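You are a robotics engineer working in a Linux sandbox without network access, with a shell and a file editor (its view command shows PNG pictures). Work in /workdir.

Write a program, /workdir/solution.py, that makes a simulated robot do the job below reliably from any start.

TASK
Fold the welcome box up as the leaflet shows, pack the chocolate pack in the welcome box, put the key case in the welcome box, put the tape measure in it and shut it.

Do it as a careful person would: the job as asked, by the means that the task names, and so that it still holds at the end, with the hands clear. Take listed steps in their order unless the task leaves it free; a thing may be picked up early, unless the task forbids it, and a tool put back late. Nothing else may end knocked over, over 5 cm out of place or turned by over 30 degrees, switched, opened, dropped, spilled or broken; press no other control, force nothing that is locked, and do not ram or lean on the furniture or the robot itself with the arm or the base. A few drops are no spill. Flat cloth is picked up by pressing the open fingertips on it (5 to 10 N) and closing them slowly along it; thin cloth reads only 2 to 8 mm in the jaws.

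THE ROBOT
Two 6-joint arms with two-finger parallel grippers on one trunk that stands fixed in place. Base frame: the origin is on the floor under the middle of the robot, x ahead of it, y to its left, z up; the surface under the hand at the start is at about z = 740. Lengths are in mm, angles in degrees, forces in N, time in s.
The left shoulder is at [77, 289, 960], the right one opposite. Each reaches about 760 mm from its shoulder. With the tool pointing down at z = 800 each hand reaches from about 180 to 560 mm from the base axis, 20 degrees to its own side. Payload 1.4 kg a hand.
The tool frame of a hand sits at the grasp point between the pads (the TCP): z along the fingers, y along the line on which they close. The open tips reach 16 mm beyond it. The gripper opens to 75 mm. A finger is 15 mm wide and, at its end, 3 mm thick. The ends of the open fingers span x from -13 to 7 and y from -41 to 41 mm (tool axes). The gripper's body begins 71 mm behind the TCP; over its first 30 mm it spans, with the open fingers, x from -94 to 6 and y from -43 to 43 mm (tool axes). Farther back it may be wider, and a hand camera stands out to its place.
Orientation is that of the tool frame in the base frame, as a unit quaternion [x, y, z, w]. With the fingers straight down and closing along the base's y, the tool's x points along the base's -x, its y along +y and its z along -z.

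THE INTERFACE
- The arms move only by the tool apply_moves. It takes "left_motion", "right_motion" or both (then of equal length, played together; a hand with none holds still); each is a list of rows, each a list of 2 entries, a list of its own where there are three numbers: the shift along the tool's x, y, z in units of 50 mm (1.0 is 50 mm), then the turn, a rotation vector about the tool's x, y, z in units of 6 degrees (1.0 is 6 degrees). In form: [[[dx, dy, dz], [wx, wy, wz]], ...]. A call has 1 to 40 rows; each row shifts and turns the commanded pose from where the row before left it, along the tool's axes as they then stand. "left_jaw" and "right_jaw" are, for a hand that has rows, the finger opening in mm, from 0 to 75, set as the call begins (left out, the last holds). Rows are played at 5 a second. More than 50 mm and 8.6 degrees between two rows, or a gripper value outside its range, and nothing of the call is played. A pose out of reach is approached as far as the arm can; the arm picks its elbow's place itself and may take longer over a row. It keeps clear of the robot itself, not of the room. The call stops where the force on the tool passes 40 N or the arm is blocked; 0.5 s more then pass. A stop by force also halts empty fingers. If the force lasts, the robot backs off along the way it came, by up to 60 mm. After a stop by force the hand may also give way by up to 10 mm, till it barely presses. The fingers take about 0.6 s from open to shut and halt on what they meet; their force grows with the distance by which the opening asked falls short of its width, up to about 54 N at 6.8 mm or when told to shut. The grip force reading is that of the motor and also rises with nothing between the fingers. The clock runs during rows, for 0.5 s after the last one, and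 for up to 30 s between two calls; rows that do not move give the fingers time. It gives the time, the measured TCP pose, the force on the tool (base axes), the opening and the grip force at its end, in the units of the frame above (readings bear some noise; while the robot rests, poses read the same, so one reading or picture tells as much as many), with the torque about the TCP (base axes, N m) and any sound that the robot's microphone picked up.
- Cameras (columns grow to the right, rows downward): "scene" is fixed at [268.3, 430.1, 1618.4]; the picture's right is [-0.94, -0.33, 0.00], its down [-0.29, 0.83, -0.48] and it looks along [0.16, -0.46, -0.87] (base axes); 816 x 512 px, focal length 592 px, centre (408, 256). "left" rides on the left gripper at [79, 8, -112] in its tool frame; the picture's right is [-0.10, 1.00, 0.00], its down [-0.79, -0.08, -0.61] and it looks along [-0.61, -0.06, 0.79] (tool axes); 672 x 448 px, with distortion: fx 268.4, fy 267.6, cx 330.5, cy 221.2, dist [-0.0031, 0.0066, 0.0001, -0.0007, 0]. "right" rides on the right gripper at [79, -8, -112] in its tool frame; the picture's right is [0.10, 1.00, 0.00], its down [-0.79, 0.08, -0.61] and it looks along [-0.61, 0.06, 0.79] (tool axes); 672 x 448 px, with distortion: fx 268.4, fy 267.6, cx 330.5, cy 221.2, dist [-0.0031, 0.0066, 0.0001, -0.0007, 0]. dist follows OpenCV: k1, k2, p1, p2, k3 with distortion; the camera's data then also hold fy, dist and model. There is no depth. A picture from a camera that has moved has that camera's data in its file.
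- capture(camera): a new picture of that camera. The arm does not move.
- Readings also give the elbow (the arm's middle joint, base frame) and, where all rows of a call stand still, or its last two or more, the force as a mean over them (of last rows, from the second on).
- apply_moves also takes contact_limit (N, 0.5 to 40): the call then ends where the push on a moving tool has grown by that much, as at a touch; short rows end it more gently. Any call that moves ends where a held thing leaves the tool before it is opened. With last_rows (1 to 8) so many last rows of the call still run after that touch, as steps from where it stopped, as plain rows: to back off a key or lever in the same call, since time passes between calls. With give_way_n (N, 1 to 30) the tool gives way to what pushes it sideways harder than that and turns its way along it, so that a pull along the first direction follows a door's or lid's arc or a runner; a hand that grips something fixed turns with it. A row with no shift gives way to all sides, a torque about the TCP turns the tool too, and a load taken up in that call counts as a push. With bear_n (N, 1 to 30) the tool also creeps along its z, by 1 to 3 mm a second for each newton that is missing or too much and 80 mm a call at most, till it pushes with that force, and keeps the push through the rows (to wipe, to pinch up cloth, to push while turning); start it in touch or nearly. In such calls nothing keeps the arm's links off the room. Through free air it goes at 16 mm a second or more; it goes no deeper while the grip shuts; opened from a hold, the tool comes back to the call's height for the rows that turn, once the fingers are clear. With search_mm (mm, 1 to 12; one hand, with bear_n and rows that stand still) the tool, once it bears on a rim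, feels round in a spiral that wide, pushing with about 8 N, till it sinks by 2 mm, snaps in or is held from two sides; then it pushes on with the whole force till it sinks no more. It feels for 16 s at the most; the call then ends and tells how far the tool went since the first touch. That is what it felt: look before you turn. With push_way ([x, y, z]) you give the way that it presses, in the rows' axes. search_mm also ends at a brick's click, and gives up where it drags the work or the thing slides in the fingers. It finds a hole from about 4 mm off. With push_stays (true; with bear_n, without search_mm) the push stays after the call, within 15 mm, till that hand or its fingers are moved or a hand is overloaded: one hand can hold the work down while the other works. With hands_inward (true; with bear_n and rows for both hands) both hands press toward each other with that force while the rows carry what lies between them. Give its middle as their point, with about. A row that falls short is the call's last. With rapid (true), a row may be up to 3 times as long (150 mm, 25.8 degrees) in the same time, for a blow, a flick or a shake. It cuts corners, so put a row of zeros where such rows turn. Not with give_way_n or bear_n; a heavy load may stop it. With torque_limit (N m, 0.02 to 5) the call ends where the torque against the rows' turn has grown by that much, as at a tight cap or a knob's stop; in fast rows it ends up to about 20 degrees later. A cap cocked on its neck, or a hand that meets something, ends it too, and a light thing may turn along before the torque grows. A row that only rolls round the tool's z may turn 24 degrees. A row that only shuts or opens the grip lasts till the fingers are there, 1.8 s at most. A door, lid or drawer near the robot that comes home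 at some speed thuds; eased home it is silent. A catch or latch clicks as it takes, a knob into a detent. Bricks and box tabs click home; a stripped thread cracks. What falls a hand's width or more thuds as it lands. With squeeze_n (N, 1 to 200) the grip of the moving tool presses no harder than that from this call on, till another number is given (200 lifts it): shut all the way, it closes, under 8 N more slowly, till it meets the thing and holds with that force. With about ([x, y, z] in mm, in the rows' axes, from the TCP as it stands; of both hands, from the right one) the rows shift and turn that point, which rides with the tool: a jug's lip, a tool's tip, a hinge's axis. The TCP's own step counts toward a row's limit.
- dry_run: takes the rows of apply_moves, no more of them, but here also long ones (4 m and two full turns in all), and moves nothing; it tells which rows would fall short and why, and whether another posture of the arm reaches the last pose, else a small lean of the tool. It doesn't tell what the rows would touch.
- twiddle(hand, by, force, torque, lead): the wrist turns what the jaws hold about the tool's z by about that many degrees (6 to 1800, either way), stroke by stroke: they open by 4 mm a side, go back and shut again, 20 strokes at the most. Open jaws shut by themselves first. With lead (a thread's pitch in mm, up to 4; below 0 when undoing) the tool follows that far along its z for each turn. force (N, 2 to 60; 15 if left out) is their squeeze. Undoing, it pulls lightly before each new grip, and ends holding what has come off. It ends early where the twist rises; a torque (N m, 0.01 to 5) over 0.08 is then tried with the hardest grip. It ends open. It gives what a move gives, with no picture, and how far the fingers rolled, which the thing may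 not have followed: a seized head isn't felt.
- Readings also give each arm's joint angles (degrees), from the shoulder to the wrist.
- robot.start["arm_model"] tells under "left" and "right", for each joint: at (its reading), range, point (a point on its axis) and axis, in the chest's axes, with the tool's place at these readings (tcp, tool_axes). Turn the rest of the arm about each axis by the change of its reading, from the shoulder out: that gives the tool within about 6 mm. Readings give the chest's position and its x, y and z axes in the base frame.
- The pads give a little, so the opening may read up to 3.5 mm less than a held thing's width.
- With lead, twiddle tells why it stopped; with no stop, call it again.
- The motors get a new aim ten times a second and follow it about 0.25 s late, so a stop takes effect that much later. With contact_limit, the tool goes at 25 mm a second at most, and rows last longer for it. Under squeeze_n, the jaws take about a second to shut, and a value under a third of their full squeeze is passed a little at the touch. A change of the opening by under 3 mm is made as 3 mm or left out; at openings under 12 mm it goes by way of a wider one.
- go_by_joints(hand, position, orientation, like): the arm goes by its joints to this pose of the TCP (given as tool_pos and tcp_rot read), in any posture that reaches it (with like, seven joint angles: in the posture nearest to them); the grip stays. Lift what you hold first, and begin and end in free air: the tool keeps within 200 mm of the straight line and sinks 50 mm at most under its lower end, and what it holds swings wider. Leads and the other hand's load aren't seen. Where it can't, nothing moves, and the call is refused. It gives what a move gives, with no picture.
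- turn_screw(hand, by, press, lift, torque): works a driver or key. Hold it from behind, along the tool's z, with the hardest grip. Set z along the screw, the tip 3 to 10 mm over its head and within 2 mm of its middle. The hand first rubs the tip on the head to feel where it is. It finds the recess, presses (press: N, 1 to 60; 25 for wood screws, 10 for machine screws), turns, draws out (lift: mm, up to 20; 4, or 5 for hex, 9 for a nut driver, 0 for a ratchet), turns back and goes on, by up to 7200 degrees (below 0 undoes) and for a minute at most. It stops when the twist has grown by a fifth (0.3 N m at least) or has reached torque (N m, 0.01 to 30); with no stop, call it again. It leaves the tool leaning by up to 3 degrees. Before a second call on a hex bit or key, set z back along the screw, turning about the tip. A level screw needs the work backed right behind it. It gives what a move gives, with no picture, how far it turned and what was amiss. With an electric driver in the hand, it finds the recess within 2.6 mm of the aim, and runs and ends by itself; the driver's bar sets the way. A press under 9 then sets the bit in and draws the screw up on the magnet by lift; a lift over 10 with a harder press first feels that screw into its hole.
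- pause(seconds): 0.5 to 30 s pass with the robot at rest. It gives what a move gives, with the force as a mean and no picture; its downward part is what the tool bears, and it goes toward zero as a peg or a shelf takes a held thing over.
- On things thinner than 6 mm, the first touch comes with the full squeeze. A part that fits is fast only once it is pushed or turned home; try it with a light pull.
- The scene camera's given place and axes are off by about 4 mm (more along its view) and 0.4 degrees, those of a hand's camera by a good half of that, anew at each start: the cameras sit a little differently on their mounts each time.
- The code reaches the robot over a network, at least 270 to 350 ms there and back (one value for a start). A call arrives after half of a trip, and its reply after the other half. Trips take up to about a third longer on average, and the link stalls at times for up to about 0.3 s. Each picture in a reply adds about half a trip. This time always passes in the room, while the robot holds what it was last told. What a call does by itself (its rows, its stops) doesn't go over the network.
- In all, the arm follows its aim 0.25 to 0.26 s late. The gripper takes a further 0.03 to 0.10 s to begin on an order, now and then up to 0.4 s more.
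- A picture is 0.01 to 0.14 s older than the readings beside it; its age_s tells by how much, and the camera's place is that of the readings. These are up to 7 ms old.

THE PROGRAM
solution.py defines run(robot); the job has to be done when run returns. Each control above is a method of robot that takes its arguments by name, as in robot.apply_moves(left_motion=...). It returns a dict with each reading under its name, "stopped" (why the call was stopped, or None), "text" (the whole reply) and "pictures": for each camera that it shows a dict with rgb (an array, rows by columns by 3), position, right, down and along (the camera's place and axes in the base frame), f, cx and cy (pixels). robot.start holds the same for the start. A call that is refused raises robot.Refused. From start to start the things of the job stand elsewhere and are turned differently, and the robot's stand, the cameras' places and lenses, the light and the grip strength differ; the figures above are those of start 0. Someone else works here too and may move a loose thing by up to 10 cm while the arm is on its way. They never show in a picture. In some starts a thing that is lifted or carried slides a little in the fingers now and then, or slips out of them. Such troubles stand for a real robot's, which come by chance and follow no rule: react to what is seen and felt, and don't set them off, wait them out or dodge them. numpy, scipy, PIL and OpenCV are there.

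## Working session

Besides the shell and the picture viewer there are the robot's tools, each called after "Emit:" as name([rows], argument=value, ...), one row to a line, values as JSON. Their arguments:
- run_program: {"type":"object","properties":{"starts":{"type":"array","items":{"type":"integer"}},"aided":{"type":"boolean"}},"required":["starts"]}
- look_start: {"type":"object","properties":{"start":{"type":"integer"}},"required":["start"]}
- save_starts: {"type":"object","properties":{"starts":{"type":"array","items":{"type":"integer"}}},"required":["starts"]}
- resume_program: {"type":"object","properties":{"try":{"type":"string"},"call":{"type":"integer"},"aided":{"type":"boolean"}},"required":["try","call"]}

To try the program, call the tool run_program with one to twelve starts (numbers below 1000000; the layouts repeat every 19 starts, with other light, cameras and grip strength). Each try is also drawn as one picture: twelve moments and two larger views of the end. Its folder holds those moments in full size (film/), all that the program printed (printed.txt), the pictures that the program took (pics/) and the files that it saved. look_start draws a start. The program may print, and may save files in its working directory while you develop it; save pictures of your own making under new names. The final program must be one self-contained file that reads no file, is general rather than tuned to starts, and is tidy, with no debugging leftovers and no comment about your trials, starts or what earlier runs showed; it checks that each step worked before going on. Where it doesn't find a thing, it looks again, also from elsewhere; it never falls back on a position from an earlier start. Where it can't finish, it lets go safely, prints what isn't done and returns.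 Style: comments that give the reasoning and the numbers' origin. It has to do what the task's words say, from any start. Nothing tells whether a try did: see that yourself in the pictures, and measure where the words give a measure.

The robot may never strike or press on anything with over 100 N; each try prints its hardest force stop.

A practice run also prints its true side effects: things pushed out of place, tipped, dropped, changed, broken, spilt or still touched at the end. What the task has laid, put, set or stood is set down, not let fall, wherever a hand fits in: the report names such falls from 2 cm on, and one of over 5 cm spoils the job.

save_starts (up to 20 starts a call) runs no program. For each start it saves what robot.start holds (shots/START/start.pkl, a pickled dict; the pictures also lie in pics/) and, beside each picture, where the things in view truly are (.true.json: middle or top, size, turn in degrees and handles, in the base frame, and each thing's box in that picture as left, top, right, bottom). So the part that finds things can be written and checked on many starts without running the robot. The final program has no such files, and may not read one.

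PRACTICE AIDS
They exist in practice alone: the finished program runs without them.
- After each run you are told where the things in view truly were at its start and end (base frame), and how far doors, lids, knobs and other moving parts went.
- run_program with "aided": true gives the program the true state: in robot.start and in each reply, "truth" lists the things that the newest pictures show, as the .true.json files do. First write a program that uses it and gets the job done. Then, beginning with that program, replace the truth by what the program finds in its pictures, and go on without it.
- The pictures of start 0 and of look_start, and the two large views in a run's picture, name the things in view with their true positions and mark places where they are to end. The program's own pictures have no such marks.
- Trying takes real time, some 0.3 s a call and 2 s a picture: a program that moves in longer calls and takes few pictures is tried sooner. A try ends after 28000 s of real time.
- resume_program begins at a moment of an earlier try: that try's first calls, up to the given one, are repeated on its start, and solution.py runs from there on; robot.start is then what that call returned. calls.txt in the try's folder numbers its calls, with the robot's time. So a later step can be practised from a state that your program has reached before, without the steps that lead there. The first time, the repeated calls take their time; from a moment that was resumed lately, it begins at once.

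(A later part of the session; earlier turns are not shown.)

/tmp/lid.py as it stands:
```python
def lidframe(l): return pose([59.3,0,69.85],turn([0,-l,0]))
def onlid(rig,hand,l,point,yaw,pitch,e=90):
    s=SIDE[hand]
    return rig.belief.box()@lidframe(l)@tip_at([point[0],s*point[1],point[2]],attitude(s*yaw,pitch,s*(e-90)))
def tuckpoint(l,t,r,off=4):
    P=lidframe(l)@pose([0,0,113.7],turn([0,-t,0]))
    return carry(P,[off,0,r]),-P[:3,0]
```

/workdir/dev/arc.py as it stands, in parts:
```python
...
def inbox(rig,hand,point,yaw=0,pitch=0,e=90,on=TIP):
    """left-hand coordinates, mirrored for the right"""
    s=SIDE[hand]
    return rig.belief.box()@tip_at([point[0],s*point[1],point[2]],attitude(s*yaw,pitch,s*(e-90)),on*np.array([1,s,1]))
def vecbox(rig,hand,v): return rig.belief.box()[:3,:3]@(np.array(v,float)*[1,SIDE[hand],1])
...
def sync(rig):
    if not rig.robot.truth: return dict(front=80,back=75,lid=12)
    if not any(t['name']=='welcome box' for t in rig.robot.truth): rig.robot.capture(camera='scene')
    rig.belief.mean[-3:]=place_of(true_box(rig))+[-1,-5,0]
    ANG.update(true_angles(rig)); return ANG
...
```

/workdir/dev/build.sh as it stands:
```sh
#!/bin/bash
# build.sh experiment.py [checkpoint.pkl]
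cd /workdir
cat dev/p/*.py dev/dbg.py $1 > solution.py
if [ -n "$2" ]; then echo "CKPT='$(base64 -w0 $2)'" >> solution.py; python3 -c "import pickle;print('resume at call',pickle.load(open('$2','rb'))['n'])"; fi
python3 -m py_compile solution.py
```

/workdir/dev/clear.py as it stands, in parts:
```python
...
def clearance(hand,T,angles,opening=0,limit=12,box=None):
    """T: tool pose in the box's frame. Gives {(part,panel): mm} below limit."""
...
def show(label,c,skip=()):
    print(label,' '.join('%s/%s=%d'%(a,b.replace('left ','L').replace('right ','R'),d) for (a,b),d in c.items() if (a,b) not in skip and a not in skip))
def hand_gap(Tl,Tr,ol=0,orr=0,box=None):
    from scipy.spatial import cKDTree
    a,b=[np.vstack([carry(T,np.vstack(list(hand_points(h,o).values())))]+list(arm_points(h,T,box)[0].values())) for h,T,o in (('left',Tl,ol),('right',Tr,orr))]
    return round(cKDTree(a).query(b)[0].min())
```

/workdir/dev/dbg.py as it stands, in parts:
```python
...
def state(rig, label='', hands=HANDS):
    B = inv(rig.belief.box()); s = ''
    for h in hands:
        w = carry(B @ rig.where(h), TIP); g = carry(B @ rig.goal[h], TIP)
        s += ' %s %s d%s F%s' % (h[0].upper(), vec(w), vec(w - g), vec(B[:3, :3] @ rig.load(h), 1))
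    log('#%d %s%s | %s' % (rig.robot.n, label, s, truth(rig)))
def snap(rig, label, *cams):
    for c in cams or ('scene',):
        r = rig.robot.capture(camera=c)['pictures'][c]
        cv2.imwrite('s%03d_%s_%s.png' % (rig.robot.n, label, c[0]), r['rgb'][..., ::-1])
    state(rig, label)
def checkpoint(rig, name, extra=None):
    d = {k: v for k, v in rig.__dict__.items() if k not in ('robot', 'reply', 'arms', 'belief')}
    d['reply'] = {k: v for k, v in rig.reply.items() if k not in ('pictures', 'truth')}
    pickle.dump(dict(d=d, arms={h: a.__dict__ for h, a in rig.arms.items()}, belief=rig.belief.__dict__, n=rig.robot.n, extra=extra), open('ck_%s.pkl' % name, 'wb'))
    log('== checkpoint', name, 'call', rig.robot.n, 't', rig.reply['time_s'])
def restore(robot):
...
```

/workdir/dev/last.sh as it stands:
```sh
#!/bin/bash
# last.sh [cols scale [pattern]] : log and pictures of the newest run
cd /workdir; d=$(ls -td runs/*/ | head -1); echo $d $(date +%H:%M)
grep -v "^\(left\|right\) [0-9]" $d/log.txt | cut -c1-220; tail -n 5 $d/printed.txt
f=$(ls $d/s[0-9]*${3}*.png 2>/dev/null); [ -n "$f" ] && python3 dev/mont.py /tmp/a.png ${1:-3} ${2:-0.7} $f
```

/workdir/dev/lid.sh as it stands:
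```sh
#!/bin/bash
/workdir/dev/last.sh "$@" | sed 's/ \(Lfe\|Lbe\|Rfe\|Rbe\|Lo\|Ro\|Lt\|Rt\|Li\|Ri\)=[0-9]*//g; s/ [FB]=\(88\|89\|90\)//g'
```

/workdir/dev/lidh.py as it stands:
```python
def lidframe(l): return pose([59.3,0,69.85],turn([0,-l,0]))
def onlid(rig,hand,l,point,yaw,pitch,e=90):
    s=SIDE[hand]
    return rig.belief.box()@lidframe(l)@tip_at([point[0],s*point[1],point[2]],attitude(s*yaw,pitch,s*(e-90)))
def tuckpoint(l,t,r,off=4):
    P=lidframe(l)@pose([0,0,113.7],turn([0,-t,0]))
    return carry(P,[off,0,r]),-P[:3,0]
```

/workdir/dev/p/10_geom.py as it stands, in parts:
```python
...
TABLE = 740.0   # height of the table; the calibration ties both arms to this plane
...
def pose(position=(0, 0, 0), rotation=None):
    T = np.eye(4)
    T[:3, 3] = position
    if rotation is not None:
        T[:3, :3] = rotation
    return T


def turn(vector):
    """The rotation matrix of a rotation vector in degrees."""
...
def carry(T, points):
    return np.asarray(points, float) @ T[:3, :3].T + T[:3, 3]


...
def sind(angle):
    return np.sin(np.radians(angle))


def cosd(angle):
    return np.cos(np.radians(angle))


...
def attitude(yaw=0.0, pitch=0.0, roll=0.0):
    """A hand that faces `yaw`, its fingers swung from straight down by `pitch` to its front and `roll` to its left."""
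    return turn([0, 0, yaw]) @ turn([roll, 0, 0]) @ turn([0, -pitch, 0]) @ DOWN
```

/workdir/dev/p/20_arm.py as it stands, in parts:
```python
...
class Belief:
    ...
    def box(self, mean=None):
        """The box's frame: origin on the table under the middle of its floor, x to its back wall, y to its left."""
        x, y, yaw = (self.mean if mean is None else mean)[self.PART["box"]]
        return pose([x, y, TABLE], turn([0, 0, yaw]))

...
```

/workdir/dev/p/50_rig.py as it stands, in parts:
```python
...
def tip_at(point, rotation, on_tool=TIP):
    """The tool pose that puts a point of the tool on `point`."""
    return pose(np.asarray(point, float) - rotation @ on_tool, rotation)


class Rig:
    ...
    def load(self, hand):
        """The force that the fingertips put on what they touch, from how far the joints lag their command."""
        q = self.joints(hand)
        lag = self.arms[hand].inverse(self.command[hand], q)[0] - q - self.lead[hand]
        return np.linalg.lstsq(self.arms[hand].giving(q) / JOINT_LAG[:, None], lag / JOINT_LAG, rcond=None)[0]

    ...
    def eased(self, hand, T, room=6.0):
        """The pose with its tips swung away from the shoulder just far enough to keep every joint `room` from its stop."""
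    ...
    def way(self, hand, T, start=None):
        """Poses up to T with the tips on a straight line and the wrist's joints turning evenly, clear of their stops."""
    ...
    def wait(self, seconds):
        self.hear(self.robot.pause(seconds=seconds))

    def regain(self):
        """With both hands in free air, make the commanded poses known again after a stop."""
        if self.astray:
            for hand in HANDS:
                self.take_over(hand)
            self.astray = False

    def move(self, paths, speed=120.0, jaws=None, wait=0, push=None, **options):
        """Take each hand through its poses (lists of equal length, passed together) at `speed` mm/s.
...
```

```bash
cd /workdir; cat > /tmp/e.py <<'EOF'
def run(robot):
    rig=restore(robot); A,H='left','right'; sync(rig)
    def tk(ll,t,r=28,off=5):
        P=tuckpoint(ll,t,r,off)[0]; return inbox(rig,A,(P[0],0,P[2]),-70,42,112)
    def fo(ll,t,F): return vecbox(rig,A,tuckpoint(ll,t,0)[1]*F)
    def top(h,ll,off=5,s=85,v=0):
        P=carry(lidframe(ll),[off,0,s]); return inbox(rig,h,(P[0],v,P[2]),-90,40)
    def back(u,v,z): return inbox(rig,H,(u,v,z),-85,38)
    rig.move({A:inbox(rig,A,(-70,180,170),-70,35)},140)
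    rig.move({H:[top(H,l,v=45) for l in (70,80,90)]},60,push={H:[0,0,-10]}); state(rig,'down'); rig.wait(10)
    rig.move({},push={H:np.zeros(3)}); rig.move({H:[top(H,70,v=45),top(H,50,15,v=45),back(85,30,120)]},80); state(rig,'off'); sync(rig)
    checkpoint(rig,'S')
    rig.move({H:[back(80,0,90),back(78,0,55),back(67,0,55)],A:[inbox(rig,A,(-80,60,180),-70,42,105),tk(52,61,off=30),tk(52,61,off=10)]},120); state(rig,'stop')
    for S in (((52,61,0),(51,80,2.5)),((51,100,5),(52,113,6.3)),((60,113,6),),((69,109,5.5),)):
        rig.move({A:[tk(*s[:2]) for s in S]},50,push={A:[fo(*s) for s in S],H:vecbox(rig,H,(-S[-1][2]*0.6,0,0))}); state(rig,str(S[-1]))
    snap(rig,'entry','scene',A)
    rig.move({A:[inbox(rig,A,(-75,0,95),-70,42,108)],H:back(80,0,70)},60,push={A:np.zeros(3),H:np.zeros(3)}); state(rig,'rel')
    checkpoint(rig,'entry')
    rig.move({A:[inbox(rig,A,(-70,0,150),-80,40),top(A,55,12,100)],H:[back(80,100,90),back(80,170,110)]},140); state(rig,'over')
    for l in (74,82,90):
        rig.move({A:top(A,l,s=100)},60,push={A:[0,0,-3]}); state(rig,'down')
    rig.move({},push={A:[0,0,-12]}); state(rig,'press'); rig.wait(10); snap(rig,'pressed','scene')
    rig.move({},push={A:np.zeros(3)}); rig.move({A:top(A,90,60)},60); state(rig,'off'); rig.wait(20); snap(rig,'end','scene',A)
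EOF
cat dev/arc.py dev/lidh.py /tmp/e.py > dev/e26.py; dev/build.sh dev/e26.py runs/050_start2/ck_entry.pkl; python3 dev/dry.py
```

```text
resume at call 399
dry ok; tight joints: {}
```

Emit:
resume_program(try="050_start2", call=399, aided=true)

```text
start 2: the program ran to its end; ended at 865 s after 25 calls; force stops 0; side effects: welcome box lid is still touched; welcome box flap is still touched; picture: runs/051_start2/film.png
truly, at the start (base frame, mm): welcome box middle [370.0, 42.0, 741.0], turned -98.0 degrees; chocolate pack middle [313.0, -299.0, 748.0], turned 97.0 degrees; welcome box inside top [373.0, 42.0, 743.0], turned -98.0 degrees; key case middle [379.0, 376.0, 748.0], turned -167.0 degrees; tape measure middle [575.0, 325.0, 748.0], turned -155.0 degrees; welcome box left wall top middle [394.0, 216.0, 741.0], turned to 0.0 degrees (shut 90.0, open 0.0); welcome box left inner wall middle [399.0, 253.0, 741.0], turned to 0.0 degrees (shut 90.0, open 0.0); welcome box left outer wall middle [389.0, 179.0, 741.0], turned to -0.0 degrees (shut 90.0, open 0.0); welcome box left front ear middle [296.0, 180.0, 741.0], turned to -0.0 degrees (shut 90.0, open 0.0); welcome box left back ear middle [478.0, 155.0, 741.0], turned to 0.0 degrees (shut 90.0, open 0.0); welcome box right front ear middle [261.0, -70.0, 741.0], turned to -0.0 degrees (shut 90.0, open 0.0); welcome box right outer wall middle [350.0, -95.0, 741.0], turned to -0.0 degrees (shut 90.0, open 0.0); welcome box right wall top middle [345.0, -132.0, 741.0], turned to 0.0 degrees (shut 90.0, open 0.0); welcome box right inner wall middle [340.0, -169.0, 741.0], turned to 0.0 degrees (shut 90.0, open 0.0); welcome box front wall middle [277.0, 55.0, 741.0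], turned to 0.0 degrees (shut 90.0, open 0.0); welcome box left lid wing middle [570.0, 133.0, 741.0], turned to 0.0 degrees (shut 90.0, open 0.0)
truly, at the end (base frame, mm): welcome box middle [350.0, -19.0, 741.0], turned -119.0 degrees; chocolate pack middle [317.0, -369.0, 748.0], turned 97.0 degrees; welcome box tuck flap middle [291.0, 13.0, 851.0], turned to 62.4 degrees (shut 90.0, open 0.0); welcome box lid middle [357.0, -23.0, 839.0], turned to 59.1 degrees (shut 90.0, open 0.0); welcome box front wall middle [299.0, 9.0, 776.0], turned to 90.6 degrees (shut 90.0, open 0.0); welcome box left lid wing middle [390.0, 63.0, 817.0], turned to 91.0 degrees (shut 90.0, open 0.0); welcome box right wall top middle [302.0, -107.0, 811.0], turned to 82.8 degrees (shut 90.0, open 0.0); welcome box right lid wing middle [301.0, -98.0, 817.0], turned to 88.7 degrees (shut 90.0, open 0.0); welcome box right outer wall middle [300.0, -110.0, 776.0], turned to 89.6 degrees (shut 90.0, open 0.0); welcome box back wall middle [401.0, -48.0, 776.0], turned to 90.8 degrees (shut 90.0, open 0.0)
truly, parts that move: welcome box left wall top turns from 90 (shut) to 0 (open) degrees: 0 at the start, 0 to 89.9 on the way, 89.9 at the end; welcome box left inner wall turns from 90 (shut) to 0 (open) degrees: 0 at the start, 0 to 89.5 on the way, 89.5 at the end; welcome box left outer wall turns from 90 (shut) to 0 (open) degrees: -0 at the start, -0 to 89.6 on the way, 89.6 at the end; welcome box left front ear turns from 90 (shut) to 0 (open) degrees: -0 at the start, -0 to 89.5 on the way, 89.5 at the end; welcome box left back ear turns from 90 (shut) to 0 (open) degrees: 0 at the start, 0 to 0 on the way, 0 at the end; welcome box right front ear turns from 90 (shut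) to 0 (open) degrees: -0 at the start, -0 to -0 on the way, -0 at the end; welcome box right outer wall turns from 90 (shut) to 0 (open) degrees: -0 at the start, -0 to 89.7 on the way, 89.6 at the end; welcome box right wall top turns from 90 (shut) to 0 (open) degrees: 0 at the start, 0 to 82.9 on the way, 82.8 at the end
```

```bash
cd /workdir; dev/lid.sh 2 0.8
```

```text
runs/051_start2/ 23:40
#401 down L (-71,179,172) d(-1,-1,2) F(0.3,0.6,1.1) R (-27,-56,75) d(-1,-11,0) F(0.6,7.0,-17.6) | F=91 B=91 lid=86 tuck=55 Lw=91 Rw=89 box 333,-20,741 y-27 t0
#404 off L (-70,179,172) d(0,-1,2) F(0.3,0.5,0.7) R (85,-31,119) d(0,-1,-1) F(-0.2,-0.0,-0.6) | B=91 lid=54 tuck=61 Lw=91 Rw=89 box 337,-13,741 y-27 t0
== checkpoint S call 404 t 809.4
#405 stop L (-63,-1,136) d(-3,-1,-3) F(-1.6,1.5,2.6) R (67,-1,55) d(0,-1,-0) F(-0.0,0.4,-0.2) | F=91 B=91 lid=54 tuck=61 Lw=91 Rw=89 box 337,-13,741 y-27 t0
#406 (51, 80, 2.5) L (-58,1,121) d(-4,1,-6) F(-0.8,1.6,2.4) R (65,-1,54) d(-2,-1,-1) F(-1.3,-0.1,-0.2) | F=91 B=91 lid=56 tuck=73 Lw=91 Rw=89 box 337,-12,741 y-27 t0
#407 (52, 113, 6.3) L (-32,1,121) d(11,1,7) F(3.6,0.4,0.1) R (65,-1,54) d(-2,-1,-1) F(-3.7,-0.4,-0.1) | F=91 lid=49 tuck=126 Lw=91 Rw=89 box 338,-12,741 y-28 t0
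#408 (60, 113, 6) L (-28,0,116) d(19,0,16) F(3.2,0.0,-1.0) R (65,-2,54) d(-2,-2,-1) F(-3.5,-0.3,-0.3) | F=91 lid=47 tuck=131 Lw=91 Rw=89 box 338,-12,741 y-28 t0
#409 (69, 109, 5.5) L (-30,-1,101) d(22,-1,18) F(-0.1,1.4,2.7) R (65,-2,54) d(-2,-2,-1) F(-3.0,0.4,-1.2) | F=91 lid=49 tuck=131 Lw=91 Rw=89 box 338,-12,741 y-28 t0
#411 entry L (-30,-1,101) d(22,-1,18) F(-0.1,1.4,2.7) R (65,-2,54) d(-2,-2,-1) F(-3.0,0.4,-1.2) | F=91 lid=49 tuck=131 Lw=91 Rw=89 box 338,-12,741 y-28 t0
#412 rel L (-76,-1,96) d(-1,-1,1) F(-0.4,0.7,1.2) R (81,-2,70) d(1,-2,-0) F(-0.0,1.2,-1.8) | F=91 lid=54 tuck=83 Lw=91 Rw=89 box 339,-13,741 y-29 t0
== checkpoint entry call 412 t 819.8
#413 over L (-24,-2,138) d(-8,-2,1) F(0.8,0.7,0.9) R (79,-171,108) d(-1,-1,-2) F(0.2,0.9,-2.1) | F=91 lid=56 tuck=78 Lw=91 Rw=89 box 348,-19,741 y-29 t0
#414 down L (-40,0,99) d(-5,0,-3) F(0.3,0.7,-1.0) R (79,-171,108) d(-1,-1,-2) F(0.2,1.1,-2.4) | F=91 B=91 lid=77 tuck=78 Lw=91 Rw=89 box 350,-19,741 y-29 t0
#415 down L (-43,1,85) d(-4,1,-3) F(0.3,0.5,-1.3) R (79,-171,108) d(-1,-1,-2) F(0.2,1.1,-2.4) | F=91 B=91 lid=83 tuck=73 Lw=91 Rw=89 box 350,-19,741 y-29 t0
#416 down L (-43,1,80) d(-2,1,5) F(1.0,-0.7,-3.7) R (79,-171,108) d(-1,-1,-2) F(0.2,1.1,-2.4) | F=91 B=91 lid=86 tuck=60 Lw=91 Rw=89 box 350,-19,741 y-29 t0
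#417 press L (-44,2,77) d(-4,2,2) F(0.7,-0.3,-11.6) R (79,-171,108) d(-1,-1,-2) F(0.2,1.1,-2.4) | F=91 B=91 lid=86 tuck=52 Lw=91 Rw=89 box 350,-19,741 y-29 t0
#419 pressed L (-44,2,76) d(-3,2,2) F(0.7,-0.3,-11.6) R (79,-171,108) d(-1,-1,-2) F(0.2,1.3,-2.7) | F=91 B=91 lid=87 tuck=47 Lw=91 Rw=89 box 350,-19,741 y-29 t0
#421 off L (-27,-1,131) d(-2,-1,1) F(0.8,-0.1,-0.3) R (79,-171,108) d(-1,-1,-2) F(0.2,1.3,-2.7) | F=91 B=91 lid=60 tuck=62 Lw=91 Rw=89 box 350,-19,741 y-29 t0
#424 end L (-26,-1,132) d(-1,-1,3) F(0.8,-0.3,-0.6) R (78,-171,108) d(-2,-1,-2) F(0.3,1.3,-2.7) | F=91 B=91 lid=59 tuck=62 Lw=91 Rw=89 box 350,-19,741 y-29 t0
```

```bash
cd /workdir; cat > /tmp/e.py <<'EOF'
def run(robot):
    rig=restore(robot); A,H='left','right'
    def fork(u,z,w,tilt=15,p=15,lidfinger=False):
        c=np.array([u,z])+(-1 if lidfinger else 1)*w/2*np.array([cosd(tilt),sind(tilt)])
        return inbox(rig,A,(c[0],0,c[1]),-90,p,90+tilt)
    def tk(ll,t,r,w,off=2):
        P=tuckpoint(ll,t,r,off)[0]; return fork(P[0],P[2],w)
    def fo(ll,t,F): return vecbox(rig,A,tuckpoint(ll,t,0)[1]*F)
    def back(u,v,z): return inbox(rig,H,(u,v,z),-85,38)
    def top(ll,s,w,off=1.5,tilt=10):
        P=carry(lidframe(ll),[off,0,s]); return fork(P[0],P[2],w,tilt,lidfinger=True)
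    rig.move({H:rig.way(H,back(70,190,110)),A:rig.way(A,rig.eased(A,tk(-2,50,45,75,off=25)))},160,jaws={A:75,H:0}); rig.astray=True; rig.regain(); state(rig,'above')
    S=((-2,50,0),(8,58,0.7),(20,64,1),(33,67,1.2),(45,70,1.5))
    rig.move({A:[rig.eased(A,tk(*s[:2],45,75)) for s in S]},70,push={A:[fo(*s) for s in S]}); state(rig,str(S[-1]))
    rig.move({H:[back(80,120,70),back(78,0,55),back(67,0,55)]},120); state(rig,'stop')
    rig.move({A:[tk(46,85,43,75),tk(47,100,41,75)]},60,push={A:[fo(46,85,2.5),fo(47,100,3.3)],H:vecbox(rig,H,(-2,0,0))}); state(rig,'100')
    for ll,t,r,w,d in ((48,110,40,60,(0,0,0)),(50,112,40,49,(-0.5,0,-1)),(50,112,40,49,(0,0,0)),(60,113,36,49,(0,0,-1)),(70,110,29,49,(0,0,-0.7))):
        rig.move({A:tk(ll,t,r,w)},50,jaws={A:w},push={A:rig.load(A)+vecbox(rig,A,d)},wait=1); state(rig,str((ll,t,w)))
    snap(rig,'entry','scene',A)
    checkpoint(rig,'entry')
    rig.move({A:top(70,65,75)},50,jaws={A:75},push={A:[0,0,-4],H:np.zeros(3)},wait=1); state(rig,'rel')
    for l in (76,83,90):
        rig.move({A:top(l,65,75)},60,push={A:[0,0,-6]}); state(rig,'down')
    rig.move({},push={A:[0,0,-14]}); state(rig,'press'); rig.wait(10); snap(rig,'pressed','scene')
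    checkpoint(rig,'pressed')
    rig.move({},push={A:np.zeros(3)}); rig.move({A:top(90,65,75,70),H:back(85,60,90)},60); state(rig,'off'); rig.wait(20); snap(rig,'end','scene',A)
EOF
cat dev/arc.py dev/lidh.py /tmp/e.py > dev/e27.py; dev/build.sh dev/e27.py runs/048_start2/ck_t60.pkl; python3 dev/dry.py
cat > /tmp/s2.py <<'EOF'
import sys; sys.path.insert(0,'/workdir/dev')
from clear import *
exec(open('/tmp/lid.py').read())
np.set_printoptions(precision=0,suppress=True,linewidth=200)
base={'front':90,'back':90}
for s in ('left','right'):
    base.update({s+' front ear':90,s+' back ear':90,s+' outer':90,s+' top':90,s+' inner':90,s+' wing':90})
B=pose([365,-15,TABLE],turn([0,0,-10]))
for l,t,r,w in ((-2,50,45,75),(20,64,45,75),(45,70,45,75),(47,100,41,75),(50,112,40,49),(70,110,29,49)):
    P=tuckpoint(l,t,r,2)[0]; c=P[[0,2]]+w/2*np.array([cosd(15),sind(15)]); T=tip_at([c[0],0,c[1]],attitude(-90,15,15))
    H=tip_at([67,0,55],attitude(85,38))
    show(str((l,t,hand_gap(T,H,w,0,B))),{**clearance('left',T,{**base,'lid':l,'tuck':t},w,10,B),**{('H'+a,b):v for (a,b),v in clearance('right',H,{**base,'lid':l,'tuck':t},0,10,B).items()}})
EOF
python3 /tmp/s2.py
```

```text
resume at call 375
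dry ok; tight joints: {}
(-2, 50, 1) tip/tuck=0 finger/tuck=3 Htip/back=0 Htip/lid=1 Hfinger/back=0 Hfinger/lid=0 Hplate/lid=0 Hplate/tuck=0 Hmotor/lid=0 Hmotor/tuck=0 Hmotor/Rwing=7 Hstalk/lid=0 Hstalk/tuck=0 Hstalk/Rwing=0
(20, 64, 1) tip/tuck=0 Htip/back=0 Htip/lid=1 Hfinger/back=0 Hfinger/lid=0 Hplate/lid=0 Hplate/tuck=1 Hmotor/lid=5 Hmotor/tuck=9
(45, 70, 6) tip/tuck=0 Htip/back=0 Htip/lid=2 Hfinger/back=0 Hfinger/lid=0 Hplate/lid=2
(47, 100, 0) tip/tuck=0 Htip/back=0 Htip/lid=2 Hfinger/back=0 Hfinger/lid=0 Hplate/lid=4
(50, 112, 1) tip/lid=0 tip/tuck=0 finger/lid=9 finger/tuck=8 Htip/back=0 Htip/lid=2 Hfinger/back=0 Hfinger/lid=0 Hplate/lid=7
(70, 110, 6) tip/lid=0 tip/tuck=0 finger/lid=9 finger/tuck=4 Htip/back=0 Htip/lid=2 Hfinger/back=0 Hfinger/lid=0
```

```bash
cd /workdir; cat > /tmp/s2.py <<'EOF'
import sys; sys.path.insert(0,'/workdir/dev')
from clear import *
exec(open('/tmp/lid.py').read())
np.set_printoptions(precision=0,suppress=True,linewidth=200)
base={'front':90,'back':90}
for s in ('left','right'):
    base.update({s+' front ear':90,s+' back ear':90,s+' outer':90,s+' top':90,s+' inner':90,s+' wing':90})
for x in (365,410):
 B=pose([x,-15,TABLE],turn([0,0,-8]))
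 for pa,ph,rh in ((30,45,10),(35,50,10),(40,40,12),(25,55,10)):
  print(x,pa,ph,rh)
  for l,t,r,w in ((45,70,45,75),(47,100,41,75),(70,110,29,49)):
    P=tuckpoint(l,t,r,2)[0]; c=P[[0,2]]+w/2*np.array([cosd(15),sind(15)]); T=tip_at([c[0],0,c[1]],turn([0,-15,0])@attitude(-90,pa))
    H=tip_at([67,0,55],turn([0,rh,0])@attitude(90,ph))
    show(str((l,t,hand_gap(T,H,w,0,B))),{**clearance('left',T,{**base,'lid':l,'tuck':t},w,10,B),**{('H'+a,b):v for (a,b),v in clearance('right',H,{**base,'lid':l,'tuck':t},0,10,B).items()}},('tip','Htip'))
print(turn([0,-15,0])@attitude(-90,30)-attitude(-90,30,15))
EOF
python3 /tmp/s2.py
```

```text
365 30 45 10
(45, 70, 32) Hfinger/back=1 Hfinger/lid=2
(47, 100, 18) finger/tuck=8 Hfinger/back=1 Hfinger/lid=2
(70, 110, 43) finger/lid=7 finger/tuck=3 Hfinger/back=1 Hfinger/lid=2
365 35 50 10
(45, 70, 34) finger/tuck=10 Hfinger/back=1 Hfinger/lid=1 Hplate/lid=7
(47, 100, 21) finger/tuck=8 Hfinger/back=1 Hfinger/lid=1 Hplate/lid=9
(70, 110, 45) finger/lid=6 finger/tuck=3 Hfinger/back=1 Hfinger/lid=1
365 40 40 12
(45, 70, 34) finger/tuck=9 Hfinger/back=2 Hfinger/lid=3
(47, 100, 21) finger/tuck=7 Hfinger/back=2 Hfinger/lid=3
(70, 110, 47) finger/lid=5 finger/tuck=3 Hfinger/back=2 Hfinger/lid=3
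365 25 55 10
(45, 70, 36) Hfinger/back=0 Hfinger/lid=0 Hplate/lid=2
(47, 100, 21) finger/tuck=9 Hfinger/back=0 Hfinger/lid=0 Hplate/lid=4
(70, 110, 44) finger/lid=8 finger/tuck=4 Hfinger/back=0 Hfinger/lid=0
410 30 45 10
(45, 70, 32) Hfinger/back=1 Hfinger/lid=2
(47, 100, 18) finger/tuck=8 Hfinger/back=1 Hfinger/lid=2
(70, 110, 43) finger/lid=7 finger/tuck=3 Hfinger/back=1 Hfinger/lid=2
410 35 50 10
(45, 70, 34) finger/tuck=10 Hfinger/back=1 Hfinger/lid=1 Hplate/lid=7
(47, 100, 21) finger/tuck=8 Hfinger/back=1 Hfinger/lid=1 Hplate/lid=9
(70, 110, 45) finger/lid=6 finger/tuck=3 Hfinger/back=1 Hfinger/lid=1
410 40 40 12
(45, 70, 34) finger/tuck=9 Hfinger/back=2 Hfinger/lid=3
(47, 100, 21) finger/tuck=7 Hfinger/back=2 Hfinger/lid=3
(70, 110, 47) finger/lid=5 finger/tuck=3 Hfinger/back=2 Hfinger/lid=3
410 25 55 10
(45, 70, 36) Hfinger/back=0 Hfinger/lid=0 Hplate/lid=2
(47, 100, 21) finger/tuck=9 Hfinger/back=0 Hfinger/lid=0 Hplate/lid=4
(70, 110, 44) finger/lid=8 finger/tuck=4 Hfinger/back=0 Hfinger/lid=0
[[0. 0. 0.]
 [0. 0. 0.]
 [0. 0. 0.]]
```

```bash
cd /workdir; cat > /tmp/s2.py <<'EOF'
import sys; sys.path.insert(0,'/workdir/dev')
from clear import *
exec(open('/tmp/lid.py').read())
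np.set_printoptions(precision=0,suppress=True,linewidth=200)
base={'front':90,'back':90}
for s in ('left','right'):
    base.update({s+' front ear':90,s+' back ear':90,s+' outer':90,s+' top':90,s+' inner':90,s+' wing':90})
for x in (410,):
 B=pose([x,-15,TABLE],turn([0,0,-8]))
 for pa,ph,yh,rh,v in ((35,38,75,12,8),(35,38,65,15,8),(40,45,80,15,10),(30,30,60,10,5),(40,45,70,20,8)):
  print(x,pa,ph,yh,rh,v)
  for l,t,r,w in ((45,70,45,75),(47,100,41,75),(70,110,29,49)):
    P=tuckpoint(l,t,r,2)[0]; c=P[[0,2]]+w/2*np.array([cosd(15),sind(15)]); T=tip_at([c[0],v,c[1]],turn([0,-15,0])@attitude(-90,pa))
    H=tip_at([68,-v,58],turn([0,rh,0])@attitude(yh,ph))
    show(str((l,t,hand_gap(T,H,w,0,B))),{('H'+a,b):v for (a,b),v in clearance('right',H,{**base,'lid':l,'tuck':t},0,20,B).items()},('tip','Htip'))
EOF
python3 /tmp/s2.py
```

```text
410 35 38 75 12 8
(45, 70, 34) Hfinger/back=0 Hfinger/lid=0 Hplate/lid=16
(47, 100, 22) Hfinger/back=0 Hfinger/lid=0 Hplate/lid=18
(70, 110, 46) Hfinger/back=0 Hfinger/lid=1
410 35 38 65 15 8
(45, 70, 34) Hfinger/back=0 Hfinger/lid=0 Hplate/lid=17
(47, 100, 23) Hfinger/back=0 Hfinger/lid=0 Hplate/lid=19
(70, 110, 45) Hfinger/back=0 Hfinger/lid=0
410 40 45 80 15 10
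(45, 70, 46) Hfinger/back=1 Hfinger/lid=1 Hplate/lid=15
(47, 100, 35) Hfinger/back=1 Hfinger/lid=1 Hplate/lid=17
(70, 110, 58) Hfinger/back=1 Hfinger/lid=1
410 30 30 60 10 5
(45, 70, 20) Hfinger/back=0 Hfinger/lid=0 Hplate/lid=16
(47, 100, 8) Hfinger/back=0 Hfinger/lid=0 Hplate/lid=19
(70, 110, 30) Hfinger/back=0 Hfinger/lid=0
410 40 45 70 20 8
(45, 70, 45) Hfinger/back=0 Hfinger/lid=0 Hplate/lid=18
(47, 100, 35) Hfinger/back=0 Hfinger/lid=0
(70, 110, 59) Hfinger/back=0 Hfinger/lid=1
```

```bash
cd /workdir; python3 - <<'EOF'
s=open('/tmp/e.py').read()
s=s.replace("tilt=15,p=15","tilt=15,p=40").replace("(c[0],0,c[1]),-90","(c[0],10,c[1]),-90")
s=s.replace("return inbox(rig,H,(u,v,z),-85,38)","return rig.belief.box()@tip_at([u,-v,z],turn([0,15,0])@attitude(80,45))")
s=s.replace("back(70,190,110)","back(70,190,130)").replace("back(78,0,55),back(67,0,55)","back(80,10,58),back(67,10,58)").replace("tk(47,100,41,75)]},60,","tk(47,100,41,64)]},60,jaws={A:64},").replace("tk(46,85,43,75)","tk(46,85,43,64)").replace("(48,110,40,60,","(48,110,40,57,")
open('/tmp/e.py','w').write(s)
EOF
cat dev/arc.py dev/lidh.py /tmp/e.py > dev/e27.py; dev/build.sh dev/e27.py runs/048_start2/ck_t60.pkl; python3 dev/dry.py
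```

```text
resume at call 375
dry ok; tight joints: {}
```

Emit:
resume_program(try="048_start2", call=375, aided=true)

```text
start 2: the program ran to its end; ended at 817 s after 25 calls; force stops 0; side effects: none; picture: runs/052_start2/film.png
truly, at the start (base frame, mm): welcome box middle [370.0, 42.0, 741.0], turned -98.0 degrees; chocolate pack middle [313.0, -299.0, 748.0], turned 97.0 degrees; welcome box inside top [373.0, 42.0, 743.0], turned -98.0 degrees; key case middle [379.0, 376.0, 748.0], turned -167.0 degrees; tape measure middle [575.0, 325.0, 748.0], turned -155.0 degrees; welcome box left wall top middle [394.0, 216.0, 741.0], turned to 0.0 degrees (shut 90.0, open 0.0); welcome box left inner wall middle [399.0, 253.0, 741.0], turned to 0.0 degrees (shut 90.0, open 0.0); welcome box left outer wall middle [389.0, 179.0, 741.0], turned to -0.0 degrees (shut 90.0, open 0.0); welcome box left front ear middle [296.0, 180.0, 741.0], turned to -0.0 degrees (shut 90.0, open 0.0); welcome box left back ear middle [478.0, 155.0, 741.0], turned to 0.0 degrees (shut 90.0, open 0.0); welcome box right front ear middle [261.0, -70.0, 741.0], turned to -0.0 degrees (shut 90.0, open 0.0); welcome box right outer wall middle [350.0, -95.0, 741.0], turned to -0.0 degrees (shut 90.0, open 0.0); welcome box right wall top middle [345.0, -132.0, 741.0], turned to 0.0 degrees (shut 90.0, open 0.0); welcome box right inner wall middle [340.0, -169.0, 741.0], turned to 0.0 degrees (shut 90.0, open 0.0); welcome box front wall middle [277.0, 55.0, 741.0], turned to 0.0 degrees (shut 90.0, open 0.0); welcome box left lid wing middle [570.0, 133.0, 741.0], turned to 0.0 degrees (shut 90.0, open 0.0)
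truly, at the end (base frame, mm): welcome box middle [343.0, -9.0, 741.0], turned -101.0 degrees; chocolate pack middle [317.0, -369.0, 748.0], turned 97.0 degrees; key case middle [337.0, -10.0, 751.0], turned 78.0 degrees; tape measure middle [339.0, -8.0, 767.0], turned 168.0 degrees; welcome box tuck flap middle [312.0, -2.0, 912.0], turned to 52.8 degrees (shut 90.0, open 0.0); welcome box lid middle [371.0, -14.0, 860.0], turned to 29.8 degrees (shut 90.0, open 0.0); welcome box left lid wing middle [367.0, 80.0, 847.0], turned to 91.0 degrees (shut 90.0, open 0.0); welcome box right lid wing middle [331.0, -101.0, 847.0], turned to 88.4 degrees (shut 90.0, open 0.0); welcome box back wall middle [400.0, -20.0, 776.0], turned to 91.0 degrees (shut 90.0, open 0.0); welcome box right wall top middle [323.0, -107.0, 811.0], turned to 82.7 degrees (shut 90.0, open 0.0); welcome box front wall middle [285.0, 3.0, 776.0], turned to 89.6 degrees (shut 90.0, open 0.0); welcome box right inner wall middle [324.0, -103.0, 777.0], turned to 96.6 degrees (shut 90.0, open 0.0); welcome box right outer wall middle [323.0, -110.0, 776.0], turned to 89.6 degrees (shut 90.0, open 0.0); welcome box left inner wall middle [362.0, 86.0, 777.0], turned to 89.6 degrees (shut 90.0, open 0.0); welcome box left outer wall middle [364.0, 93.0, 776.0], turned to 89.6 degrees (shut 90.0, open 0.0); welcome box right front ear middle [291.0, -100.0, 775.0], turned to 89.5 degrees (shut 90.0, open 0.0)
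truly, parts that move: welcome box left wall top turns from 90 (shut) to 0 (open) degrees: 0 at the start, 0 to 89.9 on the way, 89.8 at the end; welcome box left inner wall turns from 90 (shut) to 0 (open) degrees: 0 at the start, 0 to 89.6 on the way, 89.6 at the end; welcome box left outer wall turns from 90 (shut) to 0 (open) degrees: -0 at the start, -0 to 89.6 on the way, 89.6 at the end; welcome box left front ear turns from 90 (shut) to 0 (open) degrees: -0 at the start, -0 to 89.5 on the way, 89.5 at the end; welcome box left back ear turns from 90 (shut) to 0 (open) degrees: 0 at the start, 0 to 89.5 on the way, 89.5 at the end; welcome box right front ear turns from 90 (shut) to 0 (open) degrees: -0 at the start, -0 to 89.5 on the way, 89.5 at the end; welcome box right outer wall turns from 90 (shut) to 0 (open) degrees: -0 at the start, -0 to 89.6 on the way, 89.6 at the end; welcome box right wall top turns from 90 (shut) to 0 (open) degrees: 0 at the start, 0 to 82.9 on the way, 82.7 at the end
```

```bash
cd /workdir; dev/lid.sh 2 0.8
```

```text
runs/052_start2/ 23:44
#378 above L (80,11,241) d(0,0,-0) F(-0.0,0.0,0.0) R (70,-193,131) d(0,0,0) F(0.0,0.0,0.0) | lid=-6 tuck=44 Lw=91 Rw=88 box 370,-17,741 y-10 t0
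#379 (45, 70, 1.5) L (1,5,169) d(27,-5,26) F(-0.6,-1.6,-5.3) R (70,-193,131) d(0,0,-0) F(0.1,0.1,-0.2) | B=91 lid=13 tuck=56 Lw=91 Rw=88 box 371,-17,741 y-10 t0
#380 stop L (0,5,168) d(26,-5,26) F(-0.4,-1.8,-5.7) R (86,-10,63) d(19,0,5) F(-2.0,2.2,-3.4) | B=91 lid=14 tuck=55 Lw=91 Rw=88 box 370,-16,741 y-10 t0
#381 100 L (9,9,135) d(26,-1,13) F(0.7,-1.2,-3.7) R (68,-8,63) d(1,2,5) F(-1.7,0.6,-1.4) | B=91 lid=17 tuck=62 Lw=91 Rw=88 box 364,-15,741 y-14 t0
#382 (48, 110, 57) L (5,8,132) d(19,-2,15) F(-1.0,-1.5,-4.2) R (61,-10,60) d(-6,0,2) F(-1.2,-0.1,0.1) | B=91 lid=19 tuck=63 Lw=91 Rw=88 box 361,-14,741 y-14 t0
#383 (50, 112, 49) L (4,8,130) d(22,-2,18) F(-4.3,-1.0,-4.4) R (60,-11,60) d(-7,-1,2) F(-1.1,0.2,-0.3) | B=91 lid=19 tuck=64 Lw=91 Rw=88 box 360,-14,741 y-14 t0
#384 (50, 112, 49) L (1,8,129) d(19,-2,17) F(-7.9,0.7,-1.3) R (60,-11,60) d(-7,-1,2) F(-1.1,-0.1,0.2) | B=91 lid=19 tuck=64 Lw=91 Rw=88 box 360,-15,742 y-14 t0
#385 (60, 113, 49) L (-2,8,127) d(20,-2,29) F(-10.1,0.8,-1.7) R (60,-11,60) d(-7,-1,2) F(-1.0,0.1,-0.0) | B=91 lid=21 tuck=64 Lw=91 Rw=88 box 360,-15,741 y-14 t0
#386 (70, 110, 49) L (-6,9,119) d(20,-1,33) F(-10.5,-1.2,-4.1) R (60,-11,59) d(-7,-1,1) F(-1.0,0.1,0.1) | B=91 lid=22 tuck=64 Lw=91 Rw=88 box 360,-15,742 y-14 t0
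#388 entry L (-6,9,119) d(20,-1,33) F(-10.5,-1.2,-4.1) R (60,-11,59) d(-7,-1,1) F(-1.0,0.1,0.1) | B=91 lid=22 tuck=64 Lw=91 Rw=88 box 360,-15,742 y-14 t0
== checkpoint entry call 388 t 771.7
#389 rel L (-12,5,108) d(27,-5,21) F(-3.8,1.6,-1.2) R (64,-10,59) d(-3,0,1) F(0.2,-0.1,-0.4) | B=91 lid=32 tuck=64 Lw=91 Rw=88 box 360,-16,741 y-14 t0
#390 down L (-11,5,106) d(29,-5,26) F(-3.9,1.5,-3.2) R (64,-10,59) d(-3,0,1) F(0.3,-0.1,-0.3) | lid=35 tuck=63 Lw=91 Rw=88 box 360,-16,743 y-14 t1
#391 down L (-10,4,104) d(32,-6,32) F(-3.6,1.0,-4.0) R (66,-10,59) d(-1,0,1) F(-0.1,-0.4,0.1) | lid=38 tuck=64 Lw=91 Rw=88 box 360,-16,744 y-14 t2
#392 down L (-3,4,101) d(39,-6,36) F(-4.7,1.3,-3.4) R (74,-10,59) d(7,0,1) F(-1.5,-1.4,1.8) | lid=46 tuck=63 Lw=91 Rw=88 box 361,-17,751 y-13 t9
#393 press L (-4,5,93) d(39,-5,28) F(-5.6,2.7,-8.2) R (77,-10,59) d(10,0,1) F(-1.8,-1.1,1.4) | lid=50 tuck=64 Lw=91 Rw=88 box 362,-17,753 y-13 t11
#395 pressed L (-2,4,93) d(40,-6,28) F(-6.4,3.4,-7.2) R (78,-10,59) d(11,0,1) F(-2.0,-1.0,1.2) | lid=51 tuck=64 Lw=91 Rw=88 box 362,-18,754 y-13 t12
== checkpoint pressed call 395 t 790.2
#397 off L (-38,12,134) d(5,2,0) F(-0.8,-0.5,0.1) R (85,-59,90) d(0,1,0) F(0.2,-0.1,0.2) | B=91 lid=30 tuck=53 Lw=91 Rw=88 box 343,-9,741 y-11 t0
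#400 end L (-38,11,134) d(5,1,1) F(-0.8,-0.1,0.7) R (86,-59,91) d(1,1,1) F(0.2,0.0,0.0) | B=91 lid=30 tuck=53 Lw=91 Rw=88 box 343,-9,741 y-11 t0
```

View /tmp/a.png

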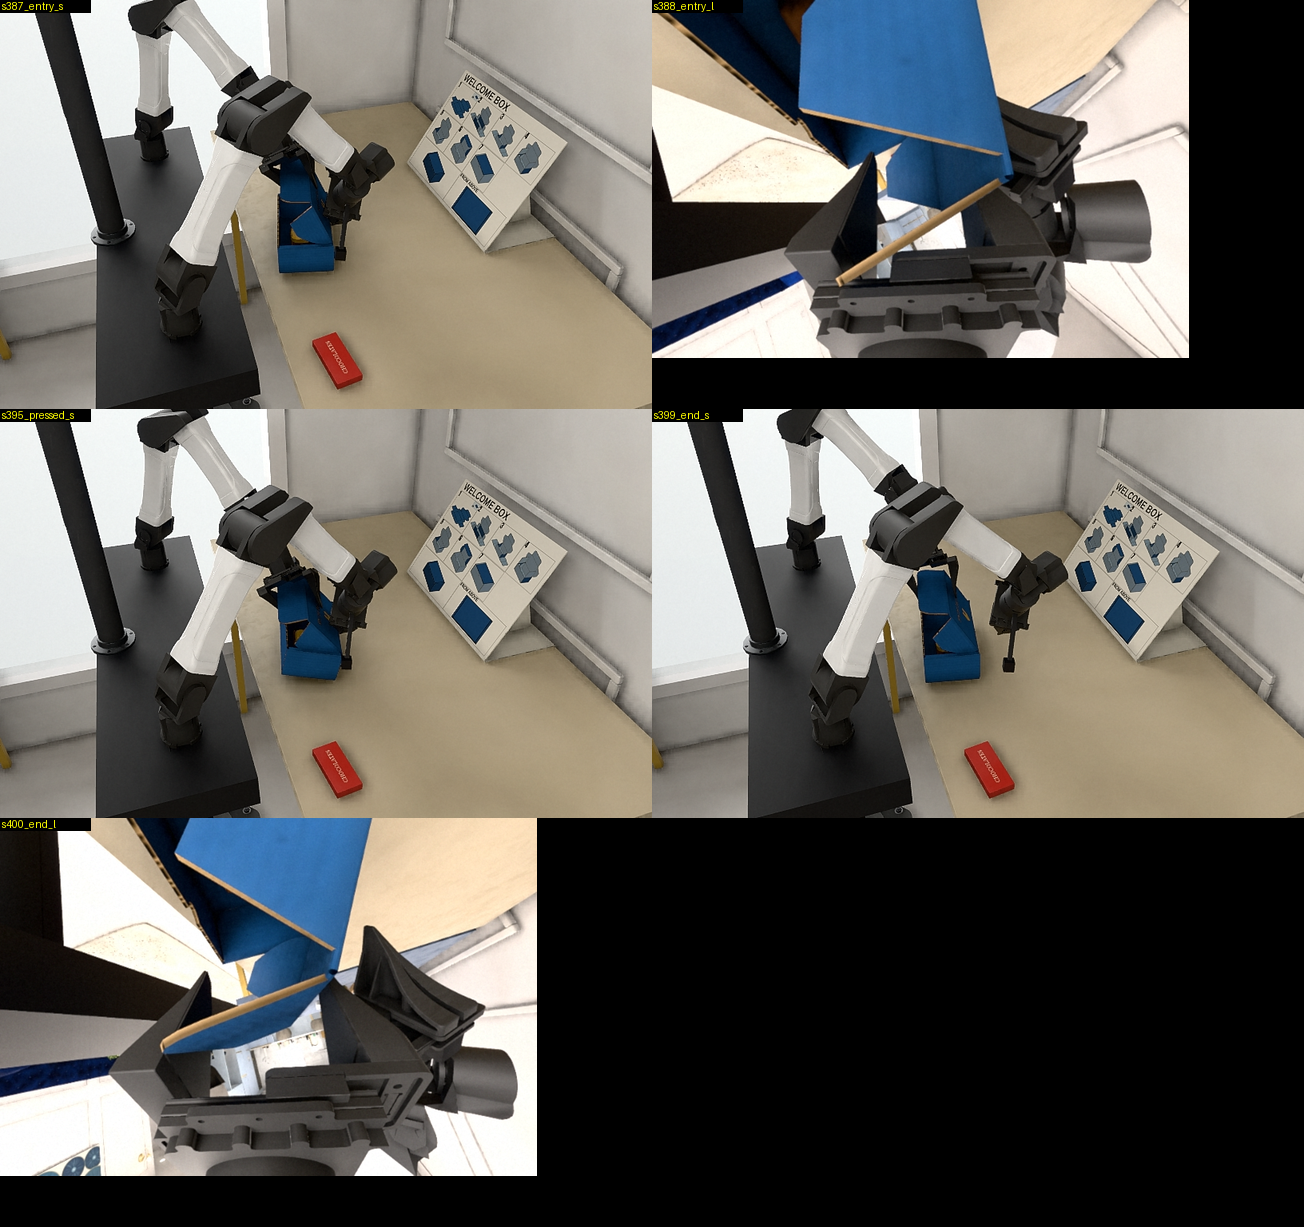

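```bash
cd /workdir; python3 - <<'EOF'
s=open('/tmp/e.py').read()
s=s.replace("rig.move({H:rig.way(H,back(70,190,130)),A:rig.way(A,rig.eased(A,tk(-2,50,45,75,off=25)))},160,jaws={A:75,H:0})","rig.move({A:inbox(rig,A,(0,140,275),-90,50)},160); rig.move({H:rig.way(H,back(70,190,130)),A:rig.way(A,tk(0,50,18,50,off=40))},160,jaws={A:50,H:0})")
s=s.replace("S=((-2,50,0),(8,58,0.7),(20,64,1),(33,67,1.2),(45,70,1.5))","S=((-2,50,0),(8,56,0.7),(20,60,1.2),(33,63,1.6),(45,66,2))")
s=s.replace("rig.move({A:[rig.eased(A,tk(*s[:2],45,75)) for s in S]},70,push={A:[fo(*s) for s in S]}); state(rig,str(S[-1]))","for s in S: rig.move({A:tk(*s[:2],20,50)},70,push={A:fo(*s)}); state(rig,str(s),[A])")
s=s.replace("tk(46,85,43,64)","tk(46,85,30,64)").replace("tk(47,100,41,64)","tk(47,100,38,64)")
open('/tmp/e.py','w').write(s)
EOF
cat dev/arc.py dev/lidh.py /tmp/e.py > dev/e27.py; dev/build.sh dev/e27.py runs/048_start2/ck_t60.pkl; python3 dev/dry.py
```

```text
resume at call 375
dry ok; tight joints: {(376, 'left', 3): 4.0}
```

Emit:
resume_program(try="048_start2", call=375, aided=true)

```text
start 2: the program ran to its end; ended at 822 s after 30 calls; force stops 0; side effects: none; picture: runs/053_start2/film.png
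truly, at the start (base frame, mm): welcome box middle [370.0, 42.0, 741.0], turned -98.0 degrees; chocolate pack middle [313.0, -299.0, 748.0], turned 97.0 degrees; welcome box inside top [373.0, 42.0, 743.0], turned -98.0 degrees; key case middle [379.0, 376.0, 748.0], turned -167.0 degrees; tape measure middle [575.0, 325.0, 748.0], turned -155.0 degrees; welcome box left wall top middle [394.0, 216.0, 741.0], turned to 0.0 degrees (shut 90.0, open 0.0); welcome box left inner wall middle [399.0, 253.0, 741.0], turned to 0.0 degrees (shut 90.0, open 0.0); welcome box left outer wall middle [389.0, 179.0, 741.0], turned to -0.0 degrees (shut 90.0, open 0.0); welcome box left front ear middle [296.0, 180.0, 741.0], turned to -0.0 degrees (shut 90.0, open 0.0); welcome box left back ear middle [478.0, 155.0, 741.0], turned to 0.0 degrees (shut 90.0, open 0.0); welcome box right front ear middle [261.0, -70.0, 741.0], turned to -0.0 degrees (shut 90.0, open 0.0); welcome box right outer wall middle [350.0, -95.0, 741.0], turned to -0.0 degrees (shut 90.0, open 0.0); welcome box right wall top middle [345.0, -132.0, 741.0], turned to 0.0 degrees (shut 90.0, open 0.0); welcome box right inner wall middle [340.0, -169.0, 741.0], turned to 0.0 degrees (shut 90.0, open 0.0); welcome box front wall middle [277.0, 55.0, 741.0], turned to 0.0 degrees (shut 90.0, open 0.0); welcome box left lid wing middle [570.0, 133.0, 741.0], turned to 0.0 degrees (shut 90.0, open 0.0)
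truly, at the end (base frame, mm): welcome box middle [368.0, -15.0, 741.0], turned -102.0 degrees; chocolate pack middle [317.0, -369.0, 748.0], turned 97.0 degrees; key case middle [360.0, -18.0, 751.0], turned 78.0 degrees; tape measure middle [361.0, -16.0, 767.0], turned 168.0 degrees; welcome box tuck flap middle [302.0, -1.0, 866.0], turned to 50.7 degrees (shut 90.0, open 0.0); welcome box lid middle [378.0, -17.0, 843.0], turned to 54.8 degrees (shut 90.0, open 0.0); welcome box right lid wing middle [344.0, -105.0, 821.0], turned to 88.7 degrees (shut 90.0, open 0.0); welcome box right wall top middle [346.0, -113.0, 811.0], turned to 82.9 degrees (shut 90.0, open 0.0); welcome box back wall middle [425.0, -28.0, 776.0], turned to 91.1 degrees (shut 90.0, open 0.0); welcome box left lid wing middle [383.0, 75.0, 821.0], turned to 91.1 degrees (shut 90.0, open 0.0); welcome box right inner wall middle [347.0, -109.0, 777.0], turned to 96.5 degrees (shut 90.0, open 0.0); welcome box right outer wall middle [346.0, -116.0, 776.0], turned to 89.7 degrees (shut 90.0, open 0.0); welcome box front wall middle [311.0, -3.0, 776.0], turned to 90.9 degrees (shut 90.0, open 0.0); welcome box left outer wall middle [390.0, 86.0, 776.0], turned to 89.6 degrees (shut 90.0, open 0.0); leaflet middle [836.0, 28.0, 873.0], turned -90.0 degrees
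truly, parts that move: welcome box left wall top turns from 90 (shut) to 0 (open) degrees: 0 at the start, 0 to 89.9 on the way, 89.9 at the end; welcome box left inner wall turns from 90 (shut) to 0 (open) degrees: 0 at the start, 0 to 89.5 on the way, 89.5 at the end; welcome box left outer wall turns from 90 (shut) to 0 (open) degrees: -0 at the start, -0 to 89.6 on the way, 89.6 at the end; welcome box left front ear turns from 90 (shut) to 0 (open) degrees: -0 at the start, -0 to 89.5 on the way, 89.5 at the end; welcome box left back ear turns from 90 (shut) to 0 (open) degrees: 0 at the start, 0 to 0 on the way, 0 at the end; welcome box right front ear turns from 90 (shut) to 0 (open) degrees: -0 at the start, -0 to 89.5 on the way, 89.5 at the end; welcome box right outer wall turns from 90 (shut) to 0 (open) degrees: -0 at the start, -0 to 89.7 on the way, 89.7 at the end; welcome box right wall top turns from 90 (shut) to 0 (open) degrees: 0 at the start, 0 to 82.9 on the way, 82.9 at the end
```

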